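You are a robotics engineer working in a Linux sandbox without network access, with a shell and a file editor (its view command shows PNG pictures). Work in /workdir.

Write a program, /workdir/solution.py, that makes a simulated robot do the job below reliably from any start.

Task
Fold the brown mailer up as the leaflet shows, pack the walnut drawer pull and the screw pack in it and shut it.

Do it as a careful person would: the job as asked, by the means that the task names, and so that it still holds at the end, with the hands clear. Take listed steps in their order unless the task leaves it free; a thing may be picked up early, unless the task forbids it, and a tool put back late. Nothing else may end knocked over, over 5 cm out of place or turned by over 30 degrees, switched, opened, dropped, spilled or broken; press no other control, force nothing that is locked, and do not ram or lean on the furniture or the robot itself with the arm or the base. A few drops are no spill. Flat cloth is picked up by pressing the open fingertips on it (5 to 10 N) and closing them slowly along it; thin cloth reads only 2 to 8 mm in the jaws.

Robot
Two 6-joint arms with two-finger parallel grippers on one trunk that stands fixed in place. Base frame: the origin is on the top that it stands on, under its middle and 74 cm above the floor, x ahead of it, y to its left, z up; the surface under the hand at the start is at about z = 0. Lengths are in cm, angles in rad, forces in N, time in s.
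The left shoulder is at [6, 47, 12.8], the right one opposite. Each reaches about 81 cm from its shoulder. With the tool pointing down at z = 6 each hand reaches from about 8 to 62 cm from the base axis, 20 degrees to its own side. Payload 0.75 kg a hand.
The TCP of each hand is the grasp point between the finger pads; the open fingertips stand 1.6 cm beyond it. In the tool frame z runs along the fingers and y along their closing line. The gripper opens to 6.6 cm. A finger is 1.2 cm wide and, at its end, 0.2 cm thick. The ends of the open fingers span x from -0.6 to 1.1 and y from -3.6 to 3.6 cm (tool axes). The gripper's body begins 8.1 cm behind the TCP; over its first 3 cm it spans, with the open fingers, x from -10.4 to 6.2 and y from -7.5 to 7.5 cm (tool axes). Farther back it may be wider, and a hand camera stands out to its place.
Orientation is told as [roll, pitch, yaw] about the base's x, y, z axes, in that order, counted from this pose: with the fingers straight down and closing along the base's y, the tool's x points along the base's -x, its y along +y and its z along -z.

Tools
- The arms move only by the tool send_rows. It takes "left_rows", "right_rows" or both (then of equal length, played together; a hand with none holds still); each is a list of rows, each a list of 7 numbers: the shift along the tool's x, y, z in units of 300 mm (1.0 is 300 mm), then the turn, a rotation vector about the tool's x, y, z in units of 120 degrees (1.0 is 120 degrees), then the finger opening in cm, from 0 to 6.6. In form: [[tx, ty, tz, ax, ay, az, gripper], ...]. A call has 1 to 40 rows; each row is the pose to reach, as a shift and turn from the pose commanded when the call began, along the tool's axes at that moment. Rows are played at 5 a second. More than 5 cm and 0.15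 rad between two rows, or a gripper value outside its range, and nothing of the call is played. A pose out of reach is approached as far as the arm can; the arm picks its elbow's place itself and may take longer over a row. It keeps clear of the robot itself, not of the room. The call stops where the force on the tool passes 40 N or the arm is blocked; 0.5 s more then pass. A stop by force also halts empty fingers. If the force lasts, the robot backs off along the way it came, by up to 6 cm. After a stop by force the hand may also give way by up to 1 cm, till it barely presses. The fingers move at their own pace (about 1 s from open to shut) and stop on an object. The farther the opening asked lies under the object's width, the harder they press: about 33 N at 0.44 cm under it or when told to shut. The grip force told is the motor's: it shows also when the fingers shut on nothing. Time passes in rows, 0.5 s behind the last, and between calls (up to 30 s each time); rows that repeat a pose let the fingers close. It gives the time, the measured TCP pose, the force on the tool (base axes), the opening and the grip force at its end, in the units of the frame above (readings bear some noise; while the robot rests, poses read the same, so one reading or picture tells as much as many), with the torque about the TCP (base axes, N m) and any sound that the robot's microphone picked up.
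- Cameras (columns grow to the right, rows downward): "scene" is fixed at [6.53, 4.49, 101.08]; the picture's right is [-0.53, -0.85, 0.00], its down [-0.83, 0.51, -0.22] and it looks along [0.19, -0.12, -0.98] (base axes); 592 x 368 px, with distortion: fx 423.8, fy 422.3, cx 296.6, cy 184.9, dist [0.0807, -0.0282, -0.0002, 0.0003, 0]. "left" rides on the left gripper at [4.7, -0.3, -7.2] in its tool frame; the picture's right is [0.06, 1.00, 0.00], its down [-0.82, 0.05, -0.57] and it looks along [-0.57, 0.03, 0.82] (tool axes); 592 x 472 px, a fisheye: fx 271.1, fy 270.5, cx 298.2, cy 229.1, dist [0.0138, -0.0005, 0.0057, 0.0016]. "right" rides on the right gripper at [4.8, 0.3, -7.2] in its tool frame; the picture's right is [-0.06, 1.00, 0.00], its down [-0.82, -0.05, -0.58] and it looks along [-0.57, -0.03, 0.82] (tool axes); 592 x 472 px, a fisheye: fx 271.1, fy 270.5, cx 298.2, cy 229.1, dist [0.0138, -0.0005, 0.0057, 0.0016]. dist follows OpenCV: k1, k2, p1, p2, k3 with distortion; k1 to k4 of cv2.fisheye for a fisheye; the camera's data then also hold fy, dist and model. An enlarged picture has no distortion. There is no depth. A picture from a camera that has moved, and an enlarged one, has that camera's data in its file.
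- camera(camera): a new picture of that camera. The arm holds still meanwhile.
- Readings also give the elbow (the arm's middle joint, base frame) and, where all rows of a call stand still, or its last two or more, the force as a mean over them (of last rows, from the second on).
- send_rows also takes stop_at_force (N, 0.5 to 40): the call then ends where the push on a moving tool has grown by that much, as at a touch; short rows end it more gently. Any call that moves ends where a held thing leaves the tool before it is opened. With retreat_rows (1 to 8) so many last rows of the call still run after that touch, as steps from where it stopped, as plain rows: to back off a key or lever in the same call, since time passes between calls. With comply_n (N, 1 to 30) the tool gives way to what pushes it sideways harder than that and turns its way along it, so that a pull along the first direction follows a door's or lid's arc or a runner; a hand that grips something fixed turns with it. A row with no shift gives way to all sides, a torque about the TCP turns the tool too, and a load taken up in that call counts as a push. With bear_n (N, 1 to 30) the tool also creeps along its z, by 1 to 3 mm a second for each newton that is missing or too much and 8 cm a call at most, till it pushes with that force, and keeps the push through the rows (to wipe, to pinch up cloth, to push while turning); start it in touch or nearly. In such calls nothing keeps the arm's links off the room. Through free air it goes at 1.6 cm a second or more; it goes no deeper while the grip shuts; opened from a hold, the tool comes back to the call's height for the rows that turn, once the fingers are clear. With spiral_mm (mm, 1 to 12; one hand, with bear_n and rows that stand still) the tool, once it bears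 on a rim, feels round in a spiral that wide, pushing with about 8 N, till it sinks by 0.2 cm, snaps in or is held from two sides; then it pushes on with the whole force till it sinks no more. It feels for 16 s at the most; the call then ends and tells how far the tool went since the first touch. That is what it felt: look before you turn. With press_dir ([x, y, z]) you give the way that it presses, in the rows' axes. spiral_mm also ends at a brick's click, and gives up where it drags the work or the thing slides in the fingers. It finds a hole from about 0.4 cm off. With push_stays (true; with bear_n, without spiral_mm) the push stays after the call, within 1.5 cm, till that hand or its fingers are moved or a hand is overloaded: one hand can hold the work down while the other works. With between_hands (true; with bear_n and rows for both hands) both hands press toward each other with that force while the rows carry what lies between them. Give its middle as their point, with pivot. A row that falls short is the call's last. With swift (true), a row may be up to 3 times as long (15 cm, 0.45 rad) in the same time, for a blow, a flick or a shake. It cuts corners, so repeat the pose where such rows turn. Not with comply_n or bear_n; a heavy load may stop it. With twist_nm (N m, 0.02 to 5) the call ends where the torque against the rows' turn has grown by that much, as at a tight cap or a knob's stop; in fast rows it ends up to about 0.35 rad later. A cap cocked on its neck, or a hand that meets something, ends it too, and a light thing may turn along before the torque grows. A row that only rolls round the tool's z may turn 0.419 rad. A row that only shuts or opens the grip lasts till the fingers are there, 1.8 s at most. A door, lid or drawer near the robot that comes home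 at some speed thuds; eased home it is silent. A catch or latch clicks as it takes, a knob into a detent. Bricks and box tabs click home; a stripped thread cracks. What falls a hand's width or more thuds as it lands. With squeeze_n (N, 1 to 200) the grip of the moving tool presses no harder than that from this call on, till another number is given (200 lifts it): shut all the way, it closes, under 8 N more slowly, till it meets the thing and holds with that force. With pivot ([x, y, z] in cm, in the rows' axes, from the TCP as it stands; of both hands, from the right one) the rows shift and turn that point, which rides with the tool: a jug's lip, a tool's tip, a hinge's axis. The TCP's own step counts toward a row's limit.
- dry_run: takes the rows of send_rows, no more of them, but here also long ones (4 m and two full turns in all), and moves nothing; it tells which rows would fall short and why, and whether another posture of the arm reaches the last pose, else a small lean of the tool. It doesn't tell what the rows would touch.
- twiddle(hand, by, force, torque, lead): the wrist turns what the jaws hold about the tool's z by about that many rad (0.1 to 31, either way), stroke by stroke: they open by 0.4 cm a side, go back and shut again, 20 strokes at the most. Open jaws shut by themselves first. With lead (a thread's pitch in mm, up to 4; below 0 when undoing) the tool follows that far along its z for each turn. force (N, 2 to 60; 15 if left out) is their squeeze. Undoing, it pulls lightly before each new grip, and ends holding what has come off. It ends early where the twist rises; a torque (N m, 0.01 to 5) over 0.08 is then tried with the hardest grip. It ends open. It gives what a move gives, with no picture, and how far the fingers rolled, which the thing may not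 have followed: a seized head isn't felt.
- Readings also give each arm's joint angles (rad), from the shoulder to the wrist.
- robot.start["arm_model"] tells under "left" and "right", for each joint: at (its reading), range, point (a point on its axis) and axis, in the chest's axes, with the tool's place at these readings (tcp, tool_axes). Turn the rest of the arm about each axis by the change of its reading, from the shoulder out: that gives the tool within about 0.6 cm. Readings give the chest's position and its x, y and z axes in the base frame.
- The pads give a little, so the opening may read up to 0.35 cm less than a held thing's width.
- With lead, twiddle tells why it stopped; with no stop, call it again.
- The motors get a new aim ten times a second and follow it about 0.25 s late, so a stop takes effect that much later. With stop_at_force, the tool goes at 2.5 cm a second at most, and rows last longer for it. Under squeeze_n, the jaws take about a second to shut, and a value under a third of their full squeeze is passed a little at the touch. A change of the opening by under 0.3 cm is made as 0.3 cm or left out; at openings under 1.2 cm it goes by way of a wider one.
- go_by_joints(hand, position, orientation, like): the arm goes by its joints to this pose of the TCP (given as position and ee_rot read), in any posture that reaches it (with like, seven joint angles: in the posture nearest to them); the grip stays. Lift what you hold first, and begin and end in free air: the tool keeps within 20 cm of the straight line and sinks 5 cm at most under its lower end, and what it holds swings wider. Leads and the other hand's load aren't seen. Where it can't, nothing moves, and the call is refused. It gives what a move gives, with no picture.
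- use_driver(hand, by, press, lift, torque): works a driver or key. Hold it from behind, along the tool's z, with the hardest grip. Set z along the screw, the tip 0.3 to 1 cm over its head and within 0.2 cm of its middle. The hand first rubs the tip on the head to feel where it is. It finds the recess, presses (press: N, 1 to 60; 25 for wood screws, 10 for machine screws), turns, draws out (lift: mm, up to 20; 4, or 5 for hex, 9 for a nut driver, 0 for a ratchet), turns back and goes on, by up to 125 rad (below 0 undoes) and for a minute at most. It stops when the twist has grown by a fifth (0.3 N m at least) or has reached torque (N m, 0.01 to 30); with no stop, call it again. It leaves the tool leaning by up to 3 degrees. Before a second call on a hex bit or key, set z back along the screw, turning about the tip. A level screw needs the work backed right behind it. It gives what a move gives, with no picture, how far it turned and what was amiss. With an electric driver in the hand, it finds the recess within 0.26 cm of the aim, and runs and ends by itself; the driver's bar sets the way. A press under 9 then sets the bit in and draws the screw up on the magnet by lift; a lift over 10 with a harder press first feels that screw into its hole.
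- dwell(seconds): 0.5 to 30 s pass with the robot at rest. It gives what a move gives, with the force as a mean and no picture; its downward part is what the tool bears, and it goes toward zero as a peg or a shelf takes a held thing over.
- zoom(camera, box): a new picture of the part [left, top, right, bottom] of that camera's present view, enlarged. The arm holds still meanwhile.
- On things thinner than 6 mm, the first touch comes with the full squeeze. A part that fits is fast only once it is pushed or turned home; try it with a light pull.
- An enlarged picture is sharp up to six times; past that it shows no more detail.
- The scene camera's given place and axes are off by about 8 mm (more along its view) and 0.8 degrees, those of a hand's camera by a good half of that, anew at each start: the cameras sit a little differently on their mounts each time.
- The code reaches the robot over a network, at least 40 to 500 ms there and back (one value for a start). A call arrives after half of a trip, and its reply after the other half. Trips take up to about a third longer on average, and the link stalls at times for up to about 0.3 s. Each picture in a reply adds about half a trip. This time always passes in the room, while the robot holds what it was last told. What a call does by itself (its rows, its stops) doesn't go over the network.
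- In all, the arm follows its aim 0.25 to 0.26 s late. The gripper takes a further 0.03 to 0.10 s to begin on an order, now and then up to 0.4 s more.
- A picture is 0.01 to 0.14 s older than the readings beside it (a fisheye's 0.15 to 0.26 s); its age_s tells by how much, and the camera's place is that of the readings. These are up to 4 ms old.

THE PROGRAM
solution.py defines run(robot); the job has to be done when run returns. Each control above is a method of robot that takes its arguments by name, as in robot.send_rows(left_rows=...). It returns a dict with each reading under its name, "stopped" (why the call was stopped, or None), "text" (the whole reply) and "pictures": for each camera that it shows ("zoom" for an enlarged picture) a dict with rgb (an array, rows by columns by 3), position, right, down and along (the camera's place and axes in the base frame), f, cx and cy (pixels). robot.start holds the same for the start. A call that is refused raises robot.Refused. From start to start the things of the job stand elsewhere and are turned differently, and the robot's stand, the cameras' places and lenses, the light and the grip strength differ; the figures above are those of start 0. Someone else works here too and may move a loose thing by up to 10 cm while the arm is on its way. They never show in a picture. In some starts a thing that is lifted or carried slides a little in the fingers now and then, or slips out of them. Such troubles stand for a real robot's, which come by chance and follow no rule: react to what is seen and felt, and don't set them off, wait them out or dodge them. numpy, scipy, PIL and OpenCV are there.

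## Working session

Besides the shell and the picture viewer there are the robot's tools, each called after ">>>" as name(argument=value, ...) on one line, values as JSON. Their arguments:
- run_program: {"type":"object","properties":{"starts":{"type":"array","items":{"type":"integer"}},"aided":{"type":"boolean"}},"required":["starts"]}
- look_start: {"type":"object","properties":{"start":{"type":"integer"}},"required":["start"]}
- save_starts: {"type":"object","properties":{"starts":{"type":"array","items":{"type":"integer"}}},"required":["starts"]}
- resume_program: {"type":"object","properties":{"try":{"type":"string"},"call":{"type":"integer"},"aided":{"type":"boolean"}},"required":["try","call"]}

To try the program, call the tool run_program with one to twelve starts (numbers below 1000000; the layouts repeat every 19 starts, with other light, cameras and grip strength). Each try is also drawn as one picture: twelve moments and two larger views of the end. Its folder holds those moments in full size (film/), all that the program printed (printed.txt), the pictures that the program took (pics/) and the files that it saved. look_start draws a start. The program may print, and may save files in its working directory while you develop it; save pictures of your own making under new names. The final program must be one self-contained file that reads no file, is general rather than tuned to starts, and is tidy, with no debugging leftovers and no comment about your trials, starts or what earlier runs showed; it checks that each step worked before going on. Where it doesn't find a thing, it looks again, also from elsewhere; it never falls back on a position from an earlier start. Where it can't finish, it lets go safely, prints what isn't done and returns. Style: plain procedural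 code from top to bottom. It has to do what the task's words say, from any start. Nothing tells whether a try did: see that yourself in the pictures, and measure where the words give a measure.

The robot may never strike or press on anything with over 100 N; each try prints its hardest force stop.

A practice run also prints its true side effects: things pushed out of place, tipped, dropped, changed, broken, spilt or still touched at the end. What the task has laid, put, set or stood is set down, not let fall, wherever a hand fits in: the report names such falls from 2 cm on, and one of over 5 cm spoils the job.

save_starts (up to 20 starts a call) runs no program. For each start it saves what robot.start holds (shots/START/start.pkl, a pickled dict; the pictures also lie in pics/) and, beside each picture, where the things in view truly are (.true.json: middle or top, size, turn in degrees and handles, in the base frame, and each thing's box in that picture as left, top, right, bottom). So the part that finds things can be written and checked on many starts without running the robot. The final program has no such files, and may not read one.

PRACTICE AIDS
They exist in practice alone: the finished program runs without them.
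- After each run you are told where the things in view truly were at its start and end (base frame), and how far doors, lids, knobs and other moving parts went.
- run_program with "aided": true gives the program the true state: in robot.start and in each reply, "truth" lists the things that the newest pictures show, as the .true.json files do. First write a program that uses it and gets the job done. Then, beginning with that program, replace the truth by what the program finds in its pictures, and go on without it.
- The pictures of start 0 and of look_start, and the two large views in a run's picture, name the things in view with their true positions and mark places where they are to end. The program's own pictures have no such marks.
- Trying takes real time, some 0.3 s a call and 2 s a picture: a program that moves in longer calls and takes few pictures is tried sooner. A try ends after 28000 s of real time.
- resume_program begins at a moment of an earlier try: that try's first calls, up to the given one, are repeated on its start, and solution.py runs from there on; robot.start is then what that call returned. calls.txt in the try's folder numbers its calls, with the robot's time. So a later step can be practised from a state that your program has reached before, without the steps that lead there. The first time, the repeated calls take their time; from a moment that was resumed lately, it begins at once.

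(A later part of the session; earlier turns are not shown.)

```bash
cd /workdir; ls; ls src dev tmp bak; wc -l src/*.py dev/*.py; cat mk see st
```

```text
__pycache__
bak
dev
mk
pics
runs
see
shots
solution.py
src
st
start0
tmp
bak:
src_aided_0300

dev:
__pycache__
e.py
e_back.py
e_ear.py
e_front.py
harness.py
lib.py
mock.py
mot.py
off.py
opt.py
vis0.py

src:
a_base.py
b_model.py
c_see.py
d_fold.py
e_pack.py

tmp:
a.png
an1.py
an2.py
an3.py
an4.py
an5.py
an6.py
an7.py
b.png
c.png
m.py
mont.py
o.py
rect.py
t.py
tr.py
  295 src/a_base.py
  149 src/b_model.py
  300 src/c_see.py
  223 src/d_fold.py
   73 src/e_pack.py
    4 dev/e.py
   30 dev/e_back.py
   25 dev/e_ear.py
   53 dev/e_front.py
   63 dev/harness.py
   84 dev/lib.py
   79 dev/mock.py
   39 dev/mot.py
   11 dev/off.py
   67 dev/opt.py
   33 dev/vis0.py
 1528 total
#!/bin/bash
# mk experiment.py : build solution.py from the sources, the harness and an experiment
cd /workdir; cat src/*.py dev/harness.py "$@" > solution.py; python3 -m py_compile solution.py
#!/bin/bash
# see [cols [width]] : notes of the newest run, and a montage of its pictures
cd /workdir; d=$(ls -d runs/* | tail -1); echo $d; cat $d/notes.txt; ls $d/p/*.png >/dev/null 2>&1 && python3 tmp/mont.py tmp/a.png ${1:-4} ${2:-400} $(ls $d/p/*.png | tail -${3:-12})
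#!/usr/bin/env python3
# st run call : write state_<call>.pkl from the run's log
import pickle,sys
d,n=sys.argv[1],int(sys.argv[2]); e=[e for e in pickle.load(open(f'/workdir/runs/{d}/log.pkl','rb')) if e['n']==n][0]
j=pickle.load(open('/workdir/runs/016_start7/state_40.pkl','rb'))[3] if 'scene' not in e else e['scene']
import glob
f=glob.glob(f'/workdir/runs/{d}/state_*.pkl')
if f: j=pickle.load(open(f[0],'rb'))[3]
j.update(e['JOB']); j['reading']=e['r'] if 'left_position' in e['r'] else e['reading']
pickle.dump((n,e['ARM'],e['BOX'],j),open(f'/workdir/runs/{d}/state_{n}.pkl','wb')); print(e['name'])
```

```bash
cd /workdir; cat src/a_base.py src/b_model.py
```

```text
"""Fold the brown mailer, pack the drawer pull and the screw pack in it, and shut it.

Lengths are in cm. The mailer's frame has its origin on the table under the middle of its
floor: u runs along its length to the right, v from the front wall to the lid, w upward.
"""
import re

import cv2
import numpy as np
from scipy.optimize import least_squares
from scipy.spatial.distance import cdist
from scipy.spatial.transform import Rotation

HANDS = ("left", "right")
SIDE = {"left": -1, "right": 1}
OTHER = {"left": "right", "right": "left"}
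POLE_RADIUS = 4.0   # the room that the camera pole on the base axis needs
FREE_AHEAD = 42.0   # the table is used up to this x; the leaflet stands beyond it

JOB = {}    # the robot, its last reading and what is known of the room
ARM = {}    # for each hand: where it is meant to be, what it was told, its calibration
BOX = {}    # the mailer's place and the angle of each crease


class Trouble(Exception):
    """Something keeps the job from going on."""


# ---------------------------------------------------------------- geometry

def unit(v):
    v = np.asarray(v, float)
    return v / np.linalg.norm(v, axis=-1, keepdims=True)


def rot_x(a):
    c, s = np.cos(a), np.sin(a)
    return np.array([[1, 0, 0], [0, c, -s], [0, s, c]])


def rot_y(a):
    c, s = np.cos(a), np.sin(a)
    return np.array([[c, 0, s], [0, 1, 0], [-s, 0, c]])


def rot_z(a):
    c, s = np.cos(a), np.sin(a)
    return np.array([[c, -s, 0], [s, c, 0], [0, 0, 1]])


def turn(vector):
    return cv2.Rodrigues(np.array(vector, float))[0]


def turn_vector(matrix):
    return Rotation.from_matrix(matrix).as_rotvec()


def climb(score, start, steps, halvings):
    """Change one number at a time for as long as the score grows, with ever smaller steps."""
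    x, best = np.array(start, float), score(start)
    for size in 0.5 ** np.arange(halvings + 1):
        before = None
        while best != before:
            before = best
            for step in size * np.r_[np.diag(steps), -np.diag(steps)]:
                while (value := score(x + step)) > best:
                    x, best = x + step, value
    return best, x


def wrap(angle):
    return (angle + np.pi) % (2 * np.pi) - np.pi


# ---------------------------------------------------------------- the arms

SHOULDER = {"left": np.array([6.0, 47.0, 12.8]), "right": np.array([6.0, -47.0, 12.8])}
JOINT_SIGN = {"left": np.array([-1, 1, 1, -1, 1, -1]), "right": np.ones(6)}
JOINT_LOW = np.array([-2.9, -1.7, 0.32, -2.9, -1.75, -2.9])
JOINT_HIGH = np.array([2.9, 1.15, 3.0, 2.9, 2.1, 2.9])
UPPER_ARM, FOREARM, HAND_LENGTH, ELBOW_KINK = 30.585, 30.0, 19.97, 0.196
FLANGE_TO_TOOL = np.array([[0, 0, 1], [0, 1, 0], [-1, 0, 0.0]])
TOOL_DOWN = np.diag([-1.0, 1.0, -1.0])
TIP = np.array([0.25, 0.0, 1.6])                       # between the fingertips, tool axes
OPEN = 6.6
STRAIGHT = 0.22                                        # a wrist that is bent less than this
SAG = np.array([0, 2.55, 2.05, 12, 6, 20]) * 1e-3      # rad that a joint gives for each N m
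DRAG = np.array([2.3, 2.3, 2.3, 1.0, 2.0, 3.5]) * 1e-3  # rad that an unloaded joint trails
STIFFNESS = np.array([45, 265, 235, 80, 120, 30])       # N m for each rad


def links(hand, q):
    """The TCP's pose, and a point and the axis of each joint."""
    waist = rot_z(q[0])
    upper = waist @ rot_y(q[1] + ELBOW_KINK - np.pi / 2)
    fore = upper @ rot_y(q[2] - ELBOW_KINK) @ rot_x(q[3])
    flange = fore @ rot_y(q[4]) @ rot_x(q[5])
    elbow = SHOULDER[hand] + upper[:, 0] * UPPER_ARM
    wrist = elbow + fore[:, 0] * FOREARM
    points = np.array([SHOULDER[hand], SHOULDER[hand], elbow, wrist, wrist, wrist])
    axes = np.array([[0, 0, 1], waist[:, 1], waist[:, 1], fore[:, 0], fore[:, 1], flange[:, 0]])
    return wrist + flange[:, 0] * HAND_LENGTH, flange @ FLANGE_TO_TOOL, points, axes


def tip_pose(hand, q):
    tcp, R = links(hand, q)[:2]
    return tcp + R @ TIP, R


def joints_for(hand, tip, R, near=None, wrist=1):
    """The joint angles that bring the fingertips to a pose, the wrist bent down (1), up (-1) or as in `near`."""
    w = tip - R @ TIP - R[:, 2] * HAND_LENGTH - SHOULDER[hand]
    waist = np.arctan2(w[1], w[0])
    bend = np.arccos(np.clip((w @ w - UPPER_ARM ** 2 - FOREARM ** 2) / (2 * UPPER_ARM * FOREARM), -1, 1))
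    rise = np.arctan2(w[2], np.hypot(w[0], w[1]))
    rise += np.arctan2(FOREARM * np.sin(bend), UPPER_ARM + FOREARM * np.cos(bend))
    M = (rot_z(waist) @ rot_y(bend - rise)).T @ R @ FLANGE_TO_TOOL.T
    a, b, c = np.arctan2(M[1, 0], -M[2, 0]), np.arccos(np.clip(M[0, 0], -1, 1)), np.arctan2(M[0, 1], M[0, 2])
    arm = [waist, np.pi / 2 - ELBOW_KINK - rise, bend + ELBOW_KINK]
    both = np.array([arm + [a, b, c], arm + [wrap(a + np.pi), -b, wrap(c + np.pi)]])
    return both[int(wrist < 0) if near is None else np.argmin(np.abs(both - near).sum(1))]


def weight_torques(hand, q):
    _, R, points, axes = links(hand, q)
    masses = ((0.8, (points[1] + points[2]) / 2, 2), (0.9, (points[2] + points[3]) / 2, 3),
              (0.85, points[3] + R @ [-1.0, 0, 10], 6))
    torques = np.zeros(6)
    for mass, middle, n in masses:
        lever = middle - points[:n]
        torques[:n] += 0.0981 * mass * (lever[:, 0] * axes[:n, 1] - lever[:, 1] * axes[:n, 0])
    return torques


def lead_for(hand, q, push):
    """How far the motors must be told beyond q for the fingertips to push with that force."""
    tcp, R, points, axes = links(hand, q)
    return np.cross(axes, tcp + R @ TIP - points) @ push / 100 / STIFFNESS


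def command_for(hand, q, way, lead=0.0):
    """What the motors must be told for the joints to come to rest at q, moving in the sense `way`."""
    give = SAG * weight_torques(hand, q) - lead
    return q - ARM[hand]["offset"] - give + way * (DRAG + 0.62 * np.abs(give))


def read_joints(hand):
    reading = JOB["reading"]
    near = np.array(reading[hand + "_joint angles"])[[0, 1, 3, 4, 5, 6]] * JOINT_SIGN[hand]
    if abs(near[4]) < 0.3:
        return near
    R = Rotation.from_euler("xyz", reading[hand + "_ee_rot"]).as_matrix() @ TOOL_DOWN
    return joints_for(hand, reading[hand + "_position"] + R @ TIP, R, near)


def where(hand):
    """The fingertips' true pose."""
    return tip_pose(hand, read_joints(hand) + ARM[hand]["offset"])


def opening(hand):
    return JOB["reading"][hand + "_gripper_width"]


def take_reading(reply):
    JOB["reading"] = reply
    JOB["heard"] += reply["text"].count("click")


def adopt_pose(hand):
    """Carry on from where the arm is, after a call that ended elsewhere than planned."""
    arm = ARM[hand]
    arm["q"] = read_joints(hand) + arm["offset"]
    arm.update(told=links(hand, command_for(hand, arm["q"], np.zeros(6)))[:2], push=np.zeros(3))


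def jump(hand, q):
    """Go by the joints through free air. This also makes the commanded pose exactly known."""
    arm = ARM[hand]
    way = np.clip((q - arm["q"]) / 0.01, -1, 1)
    command = command_for(hand, q, way)
    tcp, R = links(hand, command)[:2]
    reply = JOB["robot"].go_by_joints(
        hand=hand, position=tcp.tolist(), like=np.insert(command * JOINT_SIGN[hand], 2, 0).tolist(),
        orientation=Rotation.from_matrix(R @ TOOL_DOWN).as_euler("xyz").tolist())
    take_reading(reply)
    arm.update(q=q, way=way, told=(tcp, R))
    if reply["stopped"]:
        adopt_pose(hand)


def row_for(hand, origin, q, grip, push):
    arm, (tcp0, R0) = ARM[hand], origin
    lead = lead_for(hand, q, push)
    change = q + lead - arm["q"] - lead_for(hand, arm["q"], arm["push"])
    way = np.clip(arm["way"] + change / 0.002, -1, 1)
    tcp, R = links(hand, command_for(hand, q, way, lead))[:2]
    arm.update(q=q, way=way, grip=grip, push=push, told=(tcp, R))
    return np.r_[R0.T @ (tcp - tcp0) / 30, turn_vector(R0.T @ R) / np.radians(120), round(grip, 3)].tolist()


def play(tracks, **options):
    """Send equally long lists of (joints, opening, push), one entry a row. False if they were cut short.

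    With the wrist straight the force reading means nothing, so such stretches are crossed by the joints.
    Card that gives way between the fingers counts as a lost hold, which matters only when carrying.
    """
    stops = 0
    while any(tracks.values()):
        count = 40
        for hand, track in tracks.items():
            straight = [abs(q[4]) < STRAIGHT for q, _, _ in track[:-1]] + [False]
            beyond = straight.index(False)
            if beyond or track[0][0][4] * ARM[hand]["q"][4] < 0:
                jump(hand, track[beyond][0])
                track[:beyond] = [track[beyond]] * beyond
            count = min(count, (straight + [True]).index(True, beyond))
        origins = {hand: ARM[hand]["told"] for hand in tracks}
        rows = {hand + "_rows": [row_for(hand, origins[hand], *entry) for entry in track[:count]] for hand, track in tracks.items()}
        reply = JOB["robot"].send_rows(**rows, **options)
        take_reading(reply)
        if reply["stopped"] or "out of reach" in reply["text"]:
            length = len(next(iter(tracks.values())))
            tracks = {h: [(ARM[h]["q"], ARM[h]["grip"], ARM[h]["push"])] * length for h in HANDS} | tracks
            for hand in HANDS:
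                adopt_pose(hand)
            stops += 1
            if JOB.get("carrying") or "left the tool" not in reply["text"] or stops > 8:
                return False
            count = int((re.findall(r"row (\d+)", reply["text"]) + [count])[0]) - 1
        tracks = {hand: track[count:] for hand, track in tracks.items()}
    return True


def to(hand, tip=None, R=None, grip=None, finger=0, speed=8.0, wrist=0, wait=0, push=(0, 0, 0)):
    """A way point for `move`. A pose or grip left out stays; speed is in cm/s, wait in rows, push in N.

    With finger = 1 or -1, `tip` is the place for the fingertip on that side of the tool's y.
    With wrist = 1 or -1 the arm goes by its joints to that posture, else the hand goes straight.
    """
    return {hand: dict(tip=tip, R=R, grip=grip, finger=finger, speed=speed, wrist=wrist, wait=wait,
                       push=np.array(push, float))}


def leg(hand, states, goal):
    """The joints on the way to one way point, the share of the time at which each is passed,
    the opening at the end, and the rows that it needs."""
    q0, grip0, push0 = states[hand]
    p0, R0 = tip_pose(hand, q0)
    grip = grip0 if goal["grip"] is None else float(np.clip(goal["grip"], 0, OPEN))
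    R1 = R0 if goal["R"] is None else goal["R"]
    p1 = p0 if goal["tip"] is None else goal["tip"] - goal["finger"] * grip / 2 * R1[:, 1]
    if goal["wrist"]:
        qs = free_path(hand, states, joints_for(hand, p1, R1, wrist=goal["wrist"]), max(grip, grip0))
    else:
        spin, qs = turn_vector(R1 @ R0.T), [q0]
        for t in np.linspace(0, 1, 13)[1:]:
            qs.append(joints_for(hand, p0 + t * (p1 - p0), turn(t * spin) @ R0, qs[-1]))
        qs = np.array(qs)
    steps = np.abs(np.diff(qs, axis=0)).max(1)
    if steps.max() > 1.5 or (qs < JOINT_LOW - 0.1).any() or (qs > JOINT_HIGH + 0.1).any():
        raise Trouble(f"the {hand} arm cannot follow its path")
    poses = [tip_pose(hand, q) for q in qs]
    rows = np.cumsum([0] + [max(5 * np.linalg.norm(b[0] - a[0]) / goal["speed"], np.linalg.norm(b[1] - a[1]) / 0.165,
                                step / 0.2, 1e-6) for a, b, step in zip(poses, poses[1:], steps)])
    needed = max(rows[-1] + np.linalg.norm(goal["push"] - push0) / 8, abs(grip - grip0) / 1.3, 1)
    return qs, rows / rows[-1], grip, int(np.ceil(needed - 0.02))


def move(*points, **options):
    """Pass through way points; two joined with | are reached together."""
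    tracks = {h: [(ARM[h]["q"], ARM[h]["grip"], ARM[h]["push"])] for h in HANDS}
    for point in points:
        legs = {h: leg(h, {k: track[-1] for k, track in tracks.items()}, goal) for h, goal in point.items()}
        n = max(rows for *_, rows in legs.values())
        shares = np.minimum(np.arange(1, n + max(goal["wait"] for goal in point.values()) + 1) / n, 1)
        for h in HANDS:
            state = _, grip0, push0 = tracks[h][-1]
            for t in shares:
                if h in point:
                    qs, times, grip, _ = legs[h]
                    q = np.array([np.interp(t, times, joint) for joint in qs.T])
                    state = q, (1 - t) * grip0 + t * grip, (1 - t) * push0 + t * point[h]["push"]
                tracks[h].append(state)
    return play({h: tracks[h][1:] for h in HANDS if any(h in point for point in points)}, **options)


def pointing(along, camera_side=None, closing=None):
    """Tool axes with the fingers along a direction and the camera, or the closing line, toward another."""
    z = unit(along)
    y = unit(np.cross(z, camera_side) if closing is None else closing - z * np.dot(closing, z))
    return np.column_stack([np.cross(y, z), y, z])


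# ---------------------------------------------------------------- the mailer's panels

UP = np.array([0.0, 0.0, 1.0])
CARD = 0.3
PLACE = ("x", "y", "yaw")
WORK_PLACE = (18.0, 0.0, -np.pi / 2)

# name: (the panel that it hangs on, the way out from its crease, the crease's distance, its outline when flat)
PANELS = {
    "floor": (None, (0, 0), 0, [(-9.32, -5.15), (9.32, -5.15), (9.32, 5.15), (-9.32, 5.15)]),
    "front wall": ("floor", (0, -1), 5.15, [(-9, -5.15), (-9, -10.42), (-1.1, -10.42), (-0.78, -9.64), (0, -9.32),
                                            (0.78, -9.64), (1.1, -10.42), (9, -10.42), (9, -5.15)]),
    "back wall": ("floor", (0, 1), 5.15, [(9, 5.15), (9, 10.45), (-9, 10.45), (-9, 5.15)]),
    "lid": ("back wall", (0, 1), 10.45, [(8.22, 10.45), (8.22, 20.41), (-8.22, 20.41), (-8.22, 10.45)]),
    "tuck flap": ("lid", (0, 1), 20.41, [(7.7, 20.41), (7.7, 23), (7.44, 24.06), (6.66, 24.84), (5.6, 25.1),
                                         (-5.6, 25.1), (-6.66, 24.84), (-7.44, 24.06), (-7.7, 23), (-7.7, 20.41)])}
for side, s in SIDE.items():
    for name, parent, crease, outline in (
            ("front ear", "front wall", 9.0, [(9, -10.22), (11.2, -10.07), (13.66, -8.63), (13.66, -5.88), (13.28, -5.49), (9, -5.49)]),
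            ("back ear", "back wall", 9.0, [(9, 5.49), (13.28, 5.49), (13.66, 5.88), (13.66, 8.63), (11.2, 10.07), (9, 10.22)]),
            ("lid wing", "lid", 8.22, [(8.22, 10.75), (9.65, 11.23), (10.6, 12.03), (12.55, 14.95), (12.55, 18.2), (8.22, 19.78)]),
            ("outer wall", "floor", 9.32, [(9.32, -5.28), (14.63, -5.28), (14.63, 5.28), (9.32, 5.28)]),
            ("wall top", side + " outer wall", 14.63, [(14.63, -4.88), (15.31, -4.84), (15.31, 4.84), (14.63, 4.88)]),
            ("inner wall", side + " wall top", 15.31, [(15.31, -4.84), (20.3, -4.54), (20.3, -1.03), (20.6, -0.75), (20.6, 0.75),
                                                       (20.3, 1.03), (20.3, 4.54), (15.31, 4.84)])):
        PANELS[f"{side} {name}"] = (parent, (s, 0), crease, [(s * u, v) for u, v in outline[::s]])


def rim_of(outline):
    sides = zip(outline, outline[1:] + outline[:1])
    return np.concatenate([np.linspace(a, b, int(np.hypot(*np.subtract(a, b)) / 0.5) + 1, endpoint=False) for a, b in sides])


RIMS = [rim_of(outline) for *_, outline in PANELS.values()]
OWNER = np.repeat(np.arange(len(RIMS)), [len(rim) for rim in RIMS])                 # the panel of each rim point
NEXT = np.concatenate([np.roll(np.flatnonzero(OWNER == k), -1) for k in range(len(RIMS))])
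PANEL_MAP = np.full((600, 600), -1, np.int16)                                       # the blank, in mm about its middle
for number, rim in enumerate(RIMS):
    cv2.fillPoly(PANEL_MAP, [np.round(10 * rim + 300).astype(np.int32)], number)


def panel_at(flat_points):
    cells = np.clip(np.round(10 * flat_points + 300), 0, 599).astype(int)
    return PANEL_MAP[cells[:, 1], cells[:, 0]]


FLAT_RIM = np.concatenate(RIMS)
BEYOND = panel_at((FLAT_RIM + FLAT_RIM[NEXT]) / 2 + unit(FLAT_RIM[NEXT] - FLAT_RIM)[:, ::-1] * [0.12, -0.12])


def box_place():
    return np.array([BOX[key] for key in PLACE])


def placed(place):
    return BOX | dict(zip(PLACE, place))


def way(u, v, w):
    """A direction of the mailer's frame in the base frame."""
    return rot_z(BOX["yaw"]) @ np.array([u, v, w], float)


def at(u, v, w):
    """A point of the mailer's frame in the base frame."""
    return np.array([BOX["x"], BOX["y"], 0]) + way(u, v, w)


def panel_frame(name, state):
    """The turn and shift that take points (u, v, height over the card's middle) of a flat panel to their place."""
    parent, (a, b), crease, _ = PANELS[name]
    if parent is None:
        return rot_z(state["yaw"]), np.array([state["x"], state["y"], CARD / 2])
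    R, shift = panel_frame(parent, state)
    fold, hinge = turn(np.radians(state[name]) * np.array([b, -a, 0])), crease * np.array([a, b, 0])
    return R @ fold, shift + R @ (hinge - fold @ hinge)


def on(name, along, out, inside=0.0, angle=None):
    """The place on a panel that lies so far along and out from its crease, if the crease had that angle."""
    _, (a, b), crease, _ = PANELS[name]
    R, shift = panel_frame(name, BOX if angle is None else BOX | {name: angle})
    return shift + R @ [a * (crease + out) + abs(b) * along, b * (crease + out) + abs(a) * along, inside]


def reaching(hand, rise, swing=0.0, roll=0.0):
    """Tool axes for a hand that comes from its own side, `rise` degrees from above and `swing` degrees
    from the front. Without roll one finger is over the other and the camera is toward the lid."""
    s, rise, swing = SIDE[hand], np.radians(rise), np.radians(swing)
    along = way(-s * np.cos(rise) * np.cos(swing), np.cos(rise) * np.sin(swing), -np.sin(rise))
    return pointing(along, way(s * np.sin(swing), np.cos(swing), 0)) @ rot_z(s * np.radians(roll))


def finger_toward(R, direction):
    return np.sign(R[:, 1] @ direction)


def tilted(R, angle):
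    """Tool axes leaned toward the mailer's front by that many degrees."""
    return turn(np.radians(angle) * way(1, 0, 0)) @ R


def card_points(state):
    """The rim points of all panels."""
    frames = [panel_frame(name, state) for name in PANELS]
    return np.concatenate([rim @ R[:, :2].T + shift for rim, (R, shift) in zip(RIMS, frames)])


# ---------------------------------------------------------------- ways through free air

def hand_balls(hand, q, grip):
    """Middles and radii of balls that cover a hand."""
    balls = [(4.7, 0, -8, 2.2), (-8.5, 0, -11.8, 3.5), (-4.5, 0, -11.8, 3.3), (0, 0, -14, 3.6), (0, 0, -20, 4)]
    for f in (-1, 1):
        balls += [(0.25, f * grip / 2, 1, 0.7), (0, f * (grip / 2 + 0.7), -1.5, 1.5), (0, f * (grip / 2 + 1), -4.5, 2.6),
                  (0, f * 6, -8.6, 2.3), (0, f * 2.5, -8.6, 2.6)]
    balls, (tcp, R) = np.array(balls), links(hand, q)[:2]
    return tcp + balls[:, :3] @ R.T, balls[:, 3]


def free_path(hand, states, goal, grip):
    """Joints from here to a goal. The arm draws back as far as it must to keep clear of everything."""
    start, card = states[hand][0], card_points(BOX)[::3]
    others, other_radii = hand_balls(OTHER[hand], *states[OTHER[hand]][:2])

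    def room(q):
        middles, radii = hand_balls(hand, q, grip)
        x, y, z = middles.T
        gaps = [z, cdist(middles, card).min(1), (cdist(middles, others) - other_radii).min(1) - 1,
                np.hypot(x, y) - POLE_RADIUS, FREE_AHEAD + 0.5 * z - x]
        return np.minimum(np.min(gaps - radii, axis=1), 4.0)

    best = None
    for share, back in [(0, 0)] + [(share, back) for share in (0.12, 0.25, 0.4, 0.6, 0.8, 1) for back in (0, 1)]:
        a, b = start.copy(), goal.copy()
        for q in (a, b):
            q[:3] += share * ([SIDE[hand] * 0.8 if back else q[0], -0.9, 1.9] - q[:3])
        qs = np.concatenate([np.linspace(start, a, 6)[:-1], np.linspace(a, b, 17), np.linspace(b, goal, 6)[1:]])
        gaps = np.array([room(q) for q in qs])
        gone = np.r_[0, np.cumsum(np.abs(np.diff(qs, axis=0)) @ [4, 4, 3, 1.5, 2, 0.7])][:, None]
        wanted = np.minimum(np.minimum(gaps[0] + gone, gaps[-1] + gone[-1] - gone), 4.0)
        cost = np.max(wanted - gaps) + 1.5 * share
        if best is None or cost < best[0]:
            best = cost, qs
        if best[0] < 1.5 * share + 0.2:
            break
    return best[1]
```

```bash
cd /workdir; cat src/c_see.py
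```

```text
# ---------------------------------------------------------------- cameras

def project(camera, points):
    q = (points - camera["position"]) @ camera["axes"].T
    model, k = camera.get("model"), camera.get("dist")
    if model == "fisheye":
        r = np.hypot(q[..., 0], q[..., 1]) + 1e-9
        t = np.arctan2(r, q[..., 2])
        scale = t * (1 + k[0] * t ** 2 + k[1] * t ** 4 + k[2] * t ** 6 + k[3] * t ** 8) / r
    else:
        scale = 1 / np.maximum(q[..., 2], 1e-3)
        if model == "radial":
            r2 = np.minimum((q[..., 0] ** 2 + q[..., 1] ** 2) * scale ** 2, 1.5)
            scale = scale * (1 + k[0] * r2 + k[1] * r2 ** 2 + k[4] * r2 ** 3)
    return np.clip(np.stack([camera["cx"] + camera["f"] * scale * q[..., 0],
                             camera["cy"] + camera.get("fy", camera["f"]) * scale * q[..., 1]], -1), -9999, 9999)


def rays(camera, pixels):
    xy = (np.asarray(pixels, float) - [camera["cx"], camera["cy"]]) / [camera["f"], camera.get("fy", camera["f"])]
    model, k = camera.get("model"), camera.get("dist")
    t = d = np.linalg.norm(xy, axis=-1, keepdims=True) + 1e-9
    for _ in range(8):
        if model == "fisheye":
            t = d / (1 + k[0] * t ** 2 + k[1] * t ** 4 + k[2] * t ** 6 + k[3] * t ** 8)
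        elif model == "radial":
            t = d / (1 + k[0] * t ** 2 + k[1] * t ** 4 + k[4] * t ** 6)
    if model != "fisheye":
        t = np.arctan(t)
    return np.concatenate([xy / d * np.sin(t), np.cos(t)], -1) @ camera["axes"]


def sample(image, pixels):
    cells = pixels.astype(np.float32).reshape(-1, pixels.shape[-2], 2)
    return cv2.remap(image, cells, None, cv2.INTER_LINEAR, borderValue=0).reshape(pixels.shape[:-1])


def shifted(camera, change):
    """The camera moved by change[:3] and turned by change[3:], in base axes."""
    return dict(camera, position=camera["position"] + change[:3], axes=camera["axes"] @ turn(change[3:]).T)


def corrected(camera, errors):
    """A camera's true place, given the six errors of its mount and, on a hand, the six of the arm's joints."""
    place, axes = camera["given"]
    tcp, R = np.zeros(3), np.eye(3)
    if camera["name"] in HANDS:
        tcp, R = links(camera["name"], camera["joints"] + errors[6:])[:2]
    return dict(camera, position=tcp + R @ (place + errors[:3]), axes=axes @ turn(errors[3:6]).T @ R.T)


def develop(name, picture):
    """Add a picture's true camera place, and its colours as measured against the bare table."""
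    place, axes = np.array(picture["position"], float), np.array([picture["right"], picture["down"], picture["along"]])
    camera = dict(picture, name=name, given=(place, axes))
    if name in HANDS:
        tcp, R = links(name, read_joints(name))[:2]
        camera.update(joints=read_joints(name), given=(R.T @ (place - tcp), axes @ R))
    camera = corrected(camera, JOB["errors"][name])
    rgb = cv2.GaussianBlur(picture["rgb"].astype(np.float32), (0, 0), 0.7)
    table = project(camera, np.array([(x, y, 0) for x in range(-4, 44) for y in range(-44, 45)]))
    colours = np.column_stack([sample(channel, table) for channel in cv2.split(rgb)])
    grey = colours[(colours.min(1) > 45) & (colours[:, 0] < 1.3 * colours[:, 2])]
    if len(grey) > 50:
        JOB["table"][name] = np.median(grey[grey[:, 1] >= np.median(grey[:, 1])], axis=0)
    red, green, blue = cv2.split(rgb / JOB["table"].get(name, np.float32(130)))
    light, warm = (red + green + blue) / 3, np.log((red + 0.04) / (blue + 0.04))
    card = ((warm > 0.27) & (light > 0.12)).astype(np.float32) - ((warm <= 0.27) & (light > 0.45))
    return dict(camera, light=light, warm=warm, tint=red - blue, card=card, hue=np.log((red + 0.04) / (green + 0.04)) - 0.42 * warm)


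def look(name):
    return develop(name, JOB["robot"].camera(camera=name)["pictures"][name])


def look_closely(name, points):
    """An enlarged picture that holds these points."""
    camera = dict(JOB["cameras"][name], joints=read_joints(name) if name in HANDS else None)
    pixels, size = project(corrected(camera, JOB["errors"][name]), points), camera["rgb"].shape[1::-1]
    margin = 0.12 * np.ptp(pixels, axis=0).max()
    low = np.clip(pixels.min(0) - margin, 0, np.subtract(size, 60))
    high = np.clip(pixels.max(0) + margin, low + 60, size)
    return develop(name, JOB["robot"].zoom(camera=name, box=[int(x) for x in (*low, *high)])["pictures"]["zoom"])


# ---------------------------------------------------------------- the mailer in pictures

def silhouette(camera, points):
    mask = np.zeros(camera["card"].shape, np.float32)
    corners = np.round(8 * project(camera, points)).astype(np.int32)
    for k in range(len(PANELS)):
        cv2.fillPoly(mask, [corners[OWNER == k]], 1, shift=3)
    return mask


def cover(cameras, state):
    """How much more card than table the pictures show where the mailer would be, in square cm."""
    points = card_points(state)
    return sum(np.vdot(silhouette(camera, points), camera["card"]) * pixel_size(camera) ** 2 for camera in cameras)


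def pixel_size(camera):
    return np.linalg.norm(camera["position"] - [*WORK_PLACE[:2], 0]) / camera["f"]


def expected_edges(camera, state):
    """The stretches of rim and crease that a camera should see: their numbers, pixels, the way across
    them, their length in pixels, and whether they stand against the background (which is then ahead)."""
    points = card_points(state)
    middles, shown = (points + points[NEXT]) / 2, np.ones(len(points), bool)
    for k, name in enumerate(PANELS):
        R, shift = panel_frame(name, state)
        eye, flat = (camera["position"] - shift) @ R, (middles - shift) @ R
        behind = np.flatnonzero(flat[:, 2] * np.sign(eye[2]) < -0.1)
        crossing = flat[behind] + (eye - flat[behind]) * flat[behind, 2:] / (flat[behind, 2:] - eye[2])
        shown[behind[panel_at(crossing[:, :2]) == k]] = False
    folded = np.array([abs(state.get(name, 0)) > 25 for name in PANELS])
    numbers = np.flatnonzero(shown & ((BEYOND < 0) | ((BEYOND < OWNER) & folded[OWNER])))
    first, last = project(camera, points[numbers]), project(camera, points[NEXT[numbers]])
    pixels, across = (first + last) / 2, unit((last - first)[:, ::-1] * [1, -1] + 1e-9)
    inner, outer = sample(silhouette(camera, points), np.array([pixels - 3 * across, pixels + 3 * across]))
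    across[inner < outer] *= -1
    return numbers, pixels, across, np.linalg.norm(last - first, axis=1), np.minimum(inner, outer) < 0.5


def contrast(camera, pixels, across, outer, steps):
    """The picture's values across each edge, and its contrast over four pixels at each of the steps."""
    lines = pixels[:, None] + steps[:, None] * across[:, None]
    values = np.where(outer[:, None], sample(camera["tint"], lines), sample(camera["light"], lines))
    card = sample(camera["card"], lines)
    drop = (values[:, :-8] - values[:, 8:]) / (np.maximum(values[:, :-8], values[:, 8:]).clip(0) + 0.06)
    known = np.minimum(np.abs(card[:, :-8]), np.abs(card[:, 8:])) > 0.5
    return values, known, np.where(outer[:, None], drop, 1.6 * np.abs(drop)) * known * (card[:, :-8] > 0)


def agreement(cameras, state):
    """How well the pictures bear out a state of the mailer, by its cover and its edges."""
    total = cover(cameras, state)
    for camera in cameras:
        _, pixels, across, lengths, outer = expected_edges(camera, state)
        _, known, strength = contrast(camera, pixels, across, outer, np.arange(-3, 3.1, 0.5))
        total += 2 * pixel_size(camera) * (lengths * known.any(1)) @ (np.clip(strength.max(1) / 0.4, 0, 1) - 0.5)
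    return total


def find_edges(camera, reach):
    """Where the mailer's edges show, within `reach` pixels of where they are expected, and how many should."""
    numbers, pixels, across, lengths, outer = expected_edges(camera, BOX)
    steps = np.arange(-reach - 2, reach + 2.1, 0.5)
    values, known, strength = contrast(camera, pixels, across, outer, steps)
    best = strength.argmax(1)
    peak = (values[:, 3:-5] - values[:, 5:-3]) ** 2 * (np.abs(np.arange(strength.shape[1]) - best[:, None]) <= 5)
    points, normals = card_points(BOX)[numbers], np.array([panel_frame(name, BOX)[0][:, 2] for name in PANELS])
    face = project(camera, points + CARD / 2 * normals[OWNER[numbers]]) - project(camera, points)
    offset = peak @ steps[4:-4] / (peak.sum(1) + 1e-9) - outer * np.abs(np.sum(face * across, 1))
    good = (strength.max(1) > 0.3) & (best > 0) & (best < strength.shape[1] - 1) & (lengths > 0.1 / pixel_size(camera))
    edges = numbers, pixels + offset[:, None] * across, across * np.where(outer, 1, 0.6)[:, None]
    return tuple(part[good] for part in edges), known[:, known.shape[1] // 2].sum()


def edge_misses(camera, edges, points):
    numbers, found, across = edges
    return np.sum((project(camera, (points[numbers] + points[NEXT[numbers]]) / 2) - found) * across, 1)


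def fit_box(cameras, names):
    """Fit the mailer's place and the angles of these creases to pictures. False if they don't bear it out."""
    BOX.update(placed(climb(lambda place: agreement(cameras, placed(place)), box_place(), [0.6, 0.6, 0.05], 1)[1]))
    for name in names * 2:
        states = [BOX | {name: BOX[name] + change} for change in range(-120, 121, 3) if -50 < BOX[name] + change < 120]
        states = [state for state in states if card_points(state)[:, 2].min() > -0.6] or [BOX]
        BOX.update(max(states, key=lambda state: agreement(cameras, state) - 0.02 * abs(state[name] - BOX[name])))
    keys = PLACE + names
    spread = np.r_[1, 1, 0.1, [10] * len(names)]
    play_of = np.array([[(0.15 if camera["name"] in HANDS else 0.04) / pixel_size(camera)] for camera in cameras])
    for reach in (8, 5, 4):
        start, found = np.array([BOX[key] for key in keys]), [find_edges(camera, reach) for camera in cameras]

        def misses(z):
            points = card_points(BOX | dict(zip(keys, start + spread * z[:len(keys)])))
            slips = play_of * z[len(keys):].reshape(-1, 2)
            return np.concatenate([2 * z] + [edge_misses(camera, edges, points) + edges[2] @ slip
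                                             for camera, (edges, _), slip in zip(cameras, found, slips)])

        z = least_squares(misses, np.zeros(len(keys) + 2 * len(cameras)), loss="cauchy", f_scale=reach / 3, max_nfev=15).x
        BOX.update(zip(keys, start + spread * z[:len(keys)]))
    return np.sum(np.abs(misses(z)[len(z):]) < 1.5) > max(60, 0.45 * sum(count for _, count in found))


def find_box(cameras, turns):
    """Search the table for the mailer, trying that many headings."""
    starts = [box_place() + [0, 0, 2 * np.pi * k / turns] for k in range(turns)]
    tries = [climb(lambda place: cover(cameras, placed(place)), start, [4, 4, 0.25], 4) for start in starts]
    x, y, yaw = max(tries, key=lambda result: result[0])[1]
    BOX.update(x=x, y=y, yaw=wrap(yaw))


def lookout(hand, swing=0.0, **how):
    """The way point from which a hand's camera overlooks the work place."""
    s, spin = SIDE[hand], rot_z(-SIDE[hand] * np.radians(swing))
    tip = [WORK_PLACE[0] + 3, 0, 0] + spin @ [0, -s * 19, 28]
    return to(hand, tip, spin @ pointing([0, s * 0.6, -1], [0, -s, 0]), OPEN, speed=20, wait=1, **how)


def idle_hands():
    return [hand for hand in HANDS if not ARM[hand]["pin"] and JOB["carrying"] != hand]


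def inspect(*names):
    """Look at the mailer, from elsewhere if need be, and note its place and the angles of these creases."""
    believed = dict(BOX)
    for attempt, swing in enumerate((0, 0, -25, 20)):
        for hand in idle_hands():
            point = lookout(hand, swing, wrist=1)
            if np.linalg.norm(point[hand]["tip"] - where(hand)[0]) > 1:
                move(point)
        BOX.update(believed)
        if attempt:
            find_box([look(name) for name in ("scene", *idle_hands())], 12)
        if fit_box([look_closely(name, card_points(BOX)) for name in ("scene", *idle_hands())], names):
            return
    raise Trouble("the mailer is not to be made out")


# ---------------------------------------------------------------- calibration

def trace_blank(camera):
    """Follow the flat blank's edge in a picture whose camera is only roughly known. None if it doesn't fit."""
    points, change = card_points(BOX), np.zeros(6)
    for reach in (32, 24, 16, 10, 6, 4, 4):
        edges, _ = find_edges(shifted(camera, change), reach)
        if len(edges[0]) < 50:
            return None
        firm = (1 + reach / 4) * np.repeat([0.3, 10], 3)
        change = least_squares(lambda c: np.r_[edge_misses(shifted(camera, c), edges, points), firm * c], change,
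                               loss="soft_l1" if reach > 10 else "cauchy", f_scale=max(0.5, reach / 10), max_nfev=30).x
    close = np.abs(edge_misses(shifted(camera, change), edges, points)) < 1
    return tuple(part[close] for part in edges) if close.mean() > 0.7 else None


def view_weight(camera, edges):
    """Turns a view's misses into six numbers of unit spread, allowing for the play in the arm."""
    play_of = np.repeat([0.06, 0.002], 3) * (1 if camera["name"] in HANDS else 0.2)
    points = card_points(BOX)
    slopes = [edge_misses(shifted(camera, change), edges, points) - edge_misses(camera, edges, points) for change in np.diag(play_of)]
    _, strength, directions = np.linalg.svd(slopes, full_matrices=False)
    return directions / np.sqrt(strength ** 2 + 0.6 ** 2)[:, None]


def calibrate(surveys):
    """Solve for the errors of cameras and joints, and for the blank's place in each survey. False if they don't fit."""
    of_hand = [0.4, 0.4, 0.4, 0.01, 0.01, 0.01, 0.015, 0.01, 0.01, 0.04, 0.04, 0.05]
    spread = np.r_[[1.0] * 3, [0.015] * 3, of_hand, of_hand, [5, 5, 0.2] * len(surveys)]

    def unpacked(z):
        x = z * spread
        places = [place + change for (place, _), change in zip(surveys, x[30:].reshape(-1, 3))]
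        return {"scene": x[:6], "left": x[6:18], "right": x[18:30]}, places

    def misses(z):
        (errors, places), out = unpacked(z), [z]
        for place, (_, views) in zip(places, surveys):
            points = card_points(placed(place))
            out += [weight @ edge_misses(corrected(camera, errors[camera["name"]]), edges, points) for camera, edges, weight in views]
        return np.concatenate(out)

    z = least_squares(misses, np.zeros(len(spread)), loss="soft_l1", f_scale=2.0, max_nfev=25).x
    if np.mean(np.abs(misses(z)[len(z):])) > 2:
        return False
    JOB["errors"], places = unpacked(z)
    BOX.update(placed(places[-1]))
    for hand, arm in ARM.items():
        arm.update(q=arm["q"] + JOB["errors"][hand][6:] - arm["offset"], offset=JOB["errors"][hand][6:])
    return True


def survey():
    """Find the flat blank, then show it to every camera from several sides to calibrate them and the arms."""
    for swing in (0, -25, 20):
        move(lookout("left", swing) | lookout("right", swing))
        overview = [look(name) for name in ("scene", *HANDS)]
        find_box(overview + overview[:1], 12)
        middle = np.clip(at(0, 5, 0), [19, -12, 0], [30, 12, 0])
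        cameras = overview[1:] + [look_closely("scene", card_points(BOX))]
        for out, up, lean_in, lean_ahead, roll in ((15, 13, 0.1, 0.0, 0.0), (13, 10, 0.3, -0.4, 1.1), (9, 9, 0.65, 0.0, 0.2),
                                                   (13, 12, 0.3, 0.3, -1.1), (14, 8, 0.2, -0.35, -0.4)):
            point = {}
            for hand, s in SIDE.items():
                R = pointing([lean_ahead, s * lean_in, -1], [0, -s, 0]) @ rot_z(s * roll)
                point |= to(hand, middle + [0, -s * out, up], R, speed=18, wrist=1, wait=1)
            move(point)
            cameras += [look(hand) for hand in HANDS]
        views = [(camera, edges, view_weight(camera, edges)) for camera in cameras if (edges := trace_blank(camera))]
        surveys = JOB["surveys"] + [(box_place(), views)]
        if all(sum(camera["name"] == hand for camera, _, _ in views) >= 3 for hand in HANDS) and calibrate(surveys):
            JOB["surveys"] = surveys
            return
    raise Trouble("the flat mailer is not to be made out")
```

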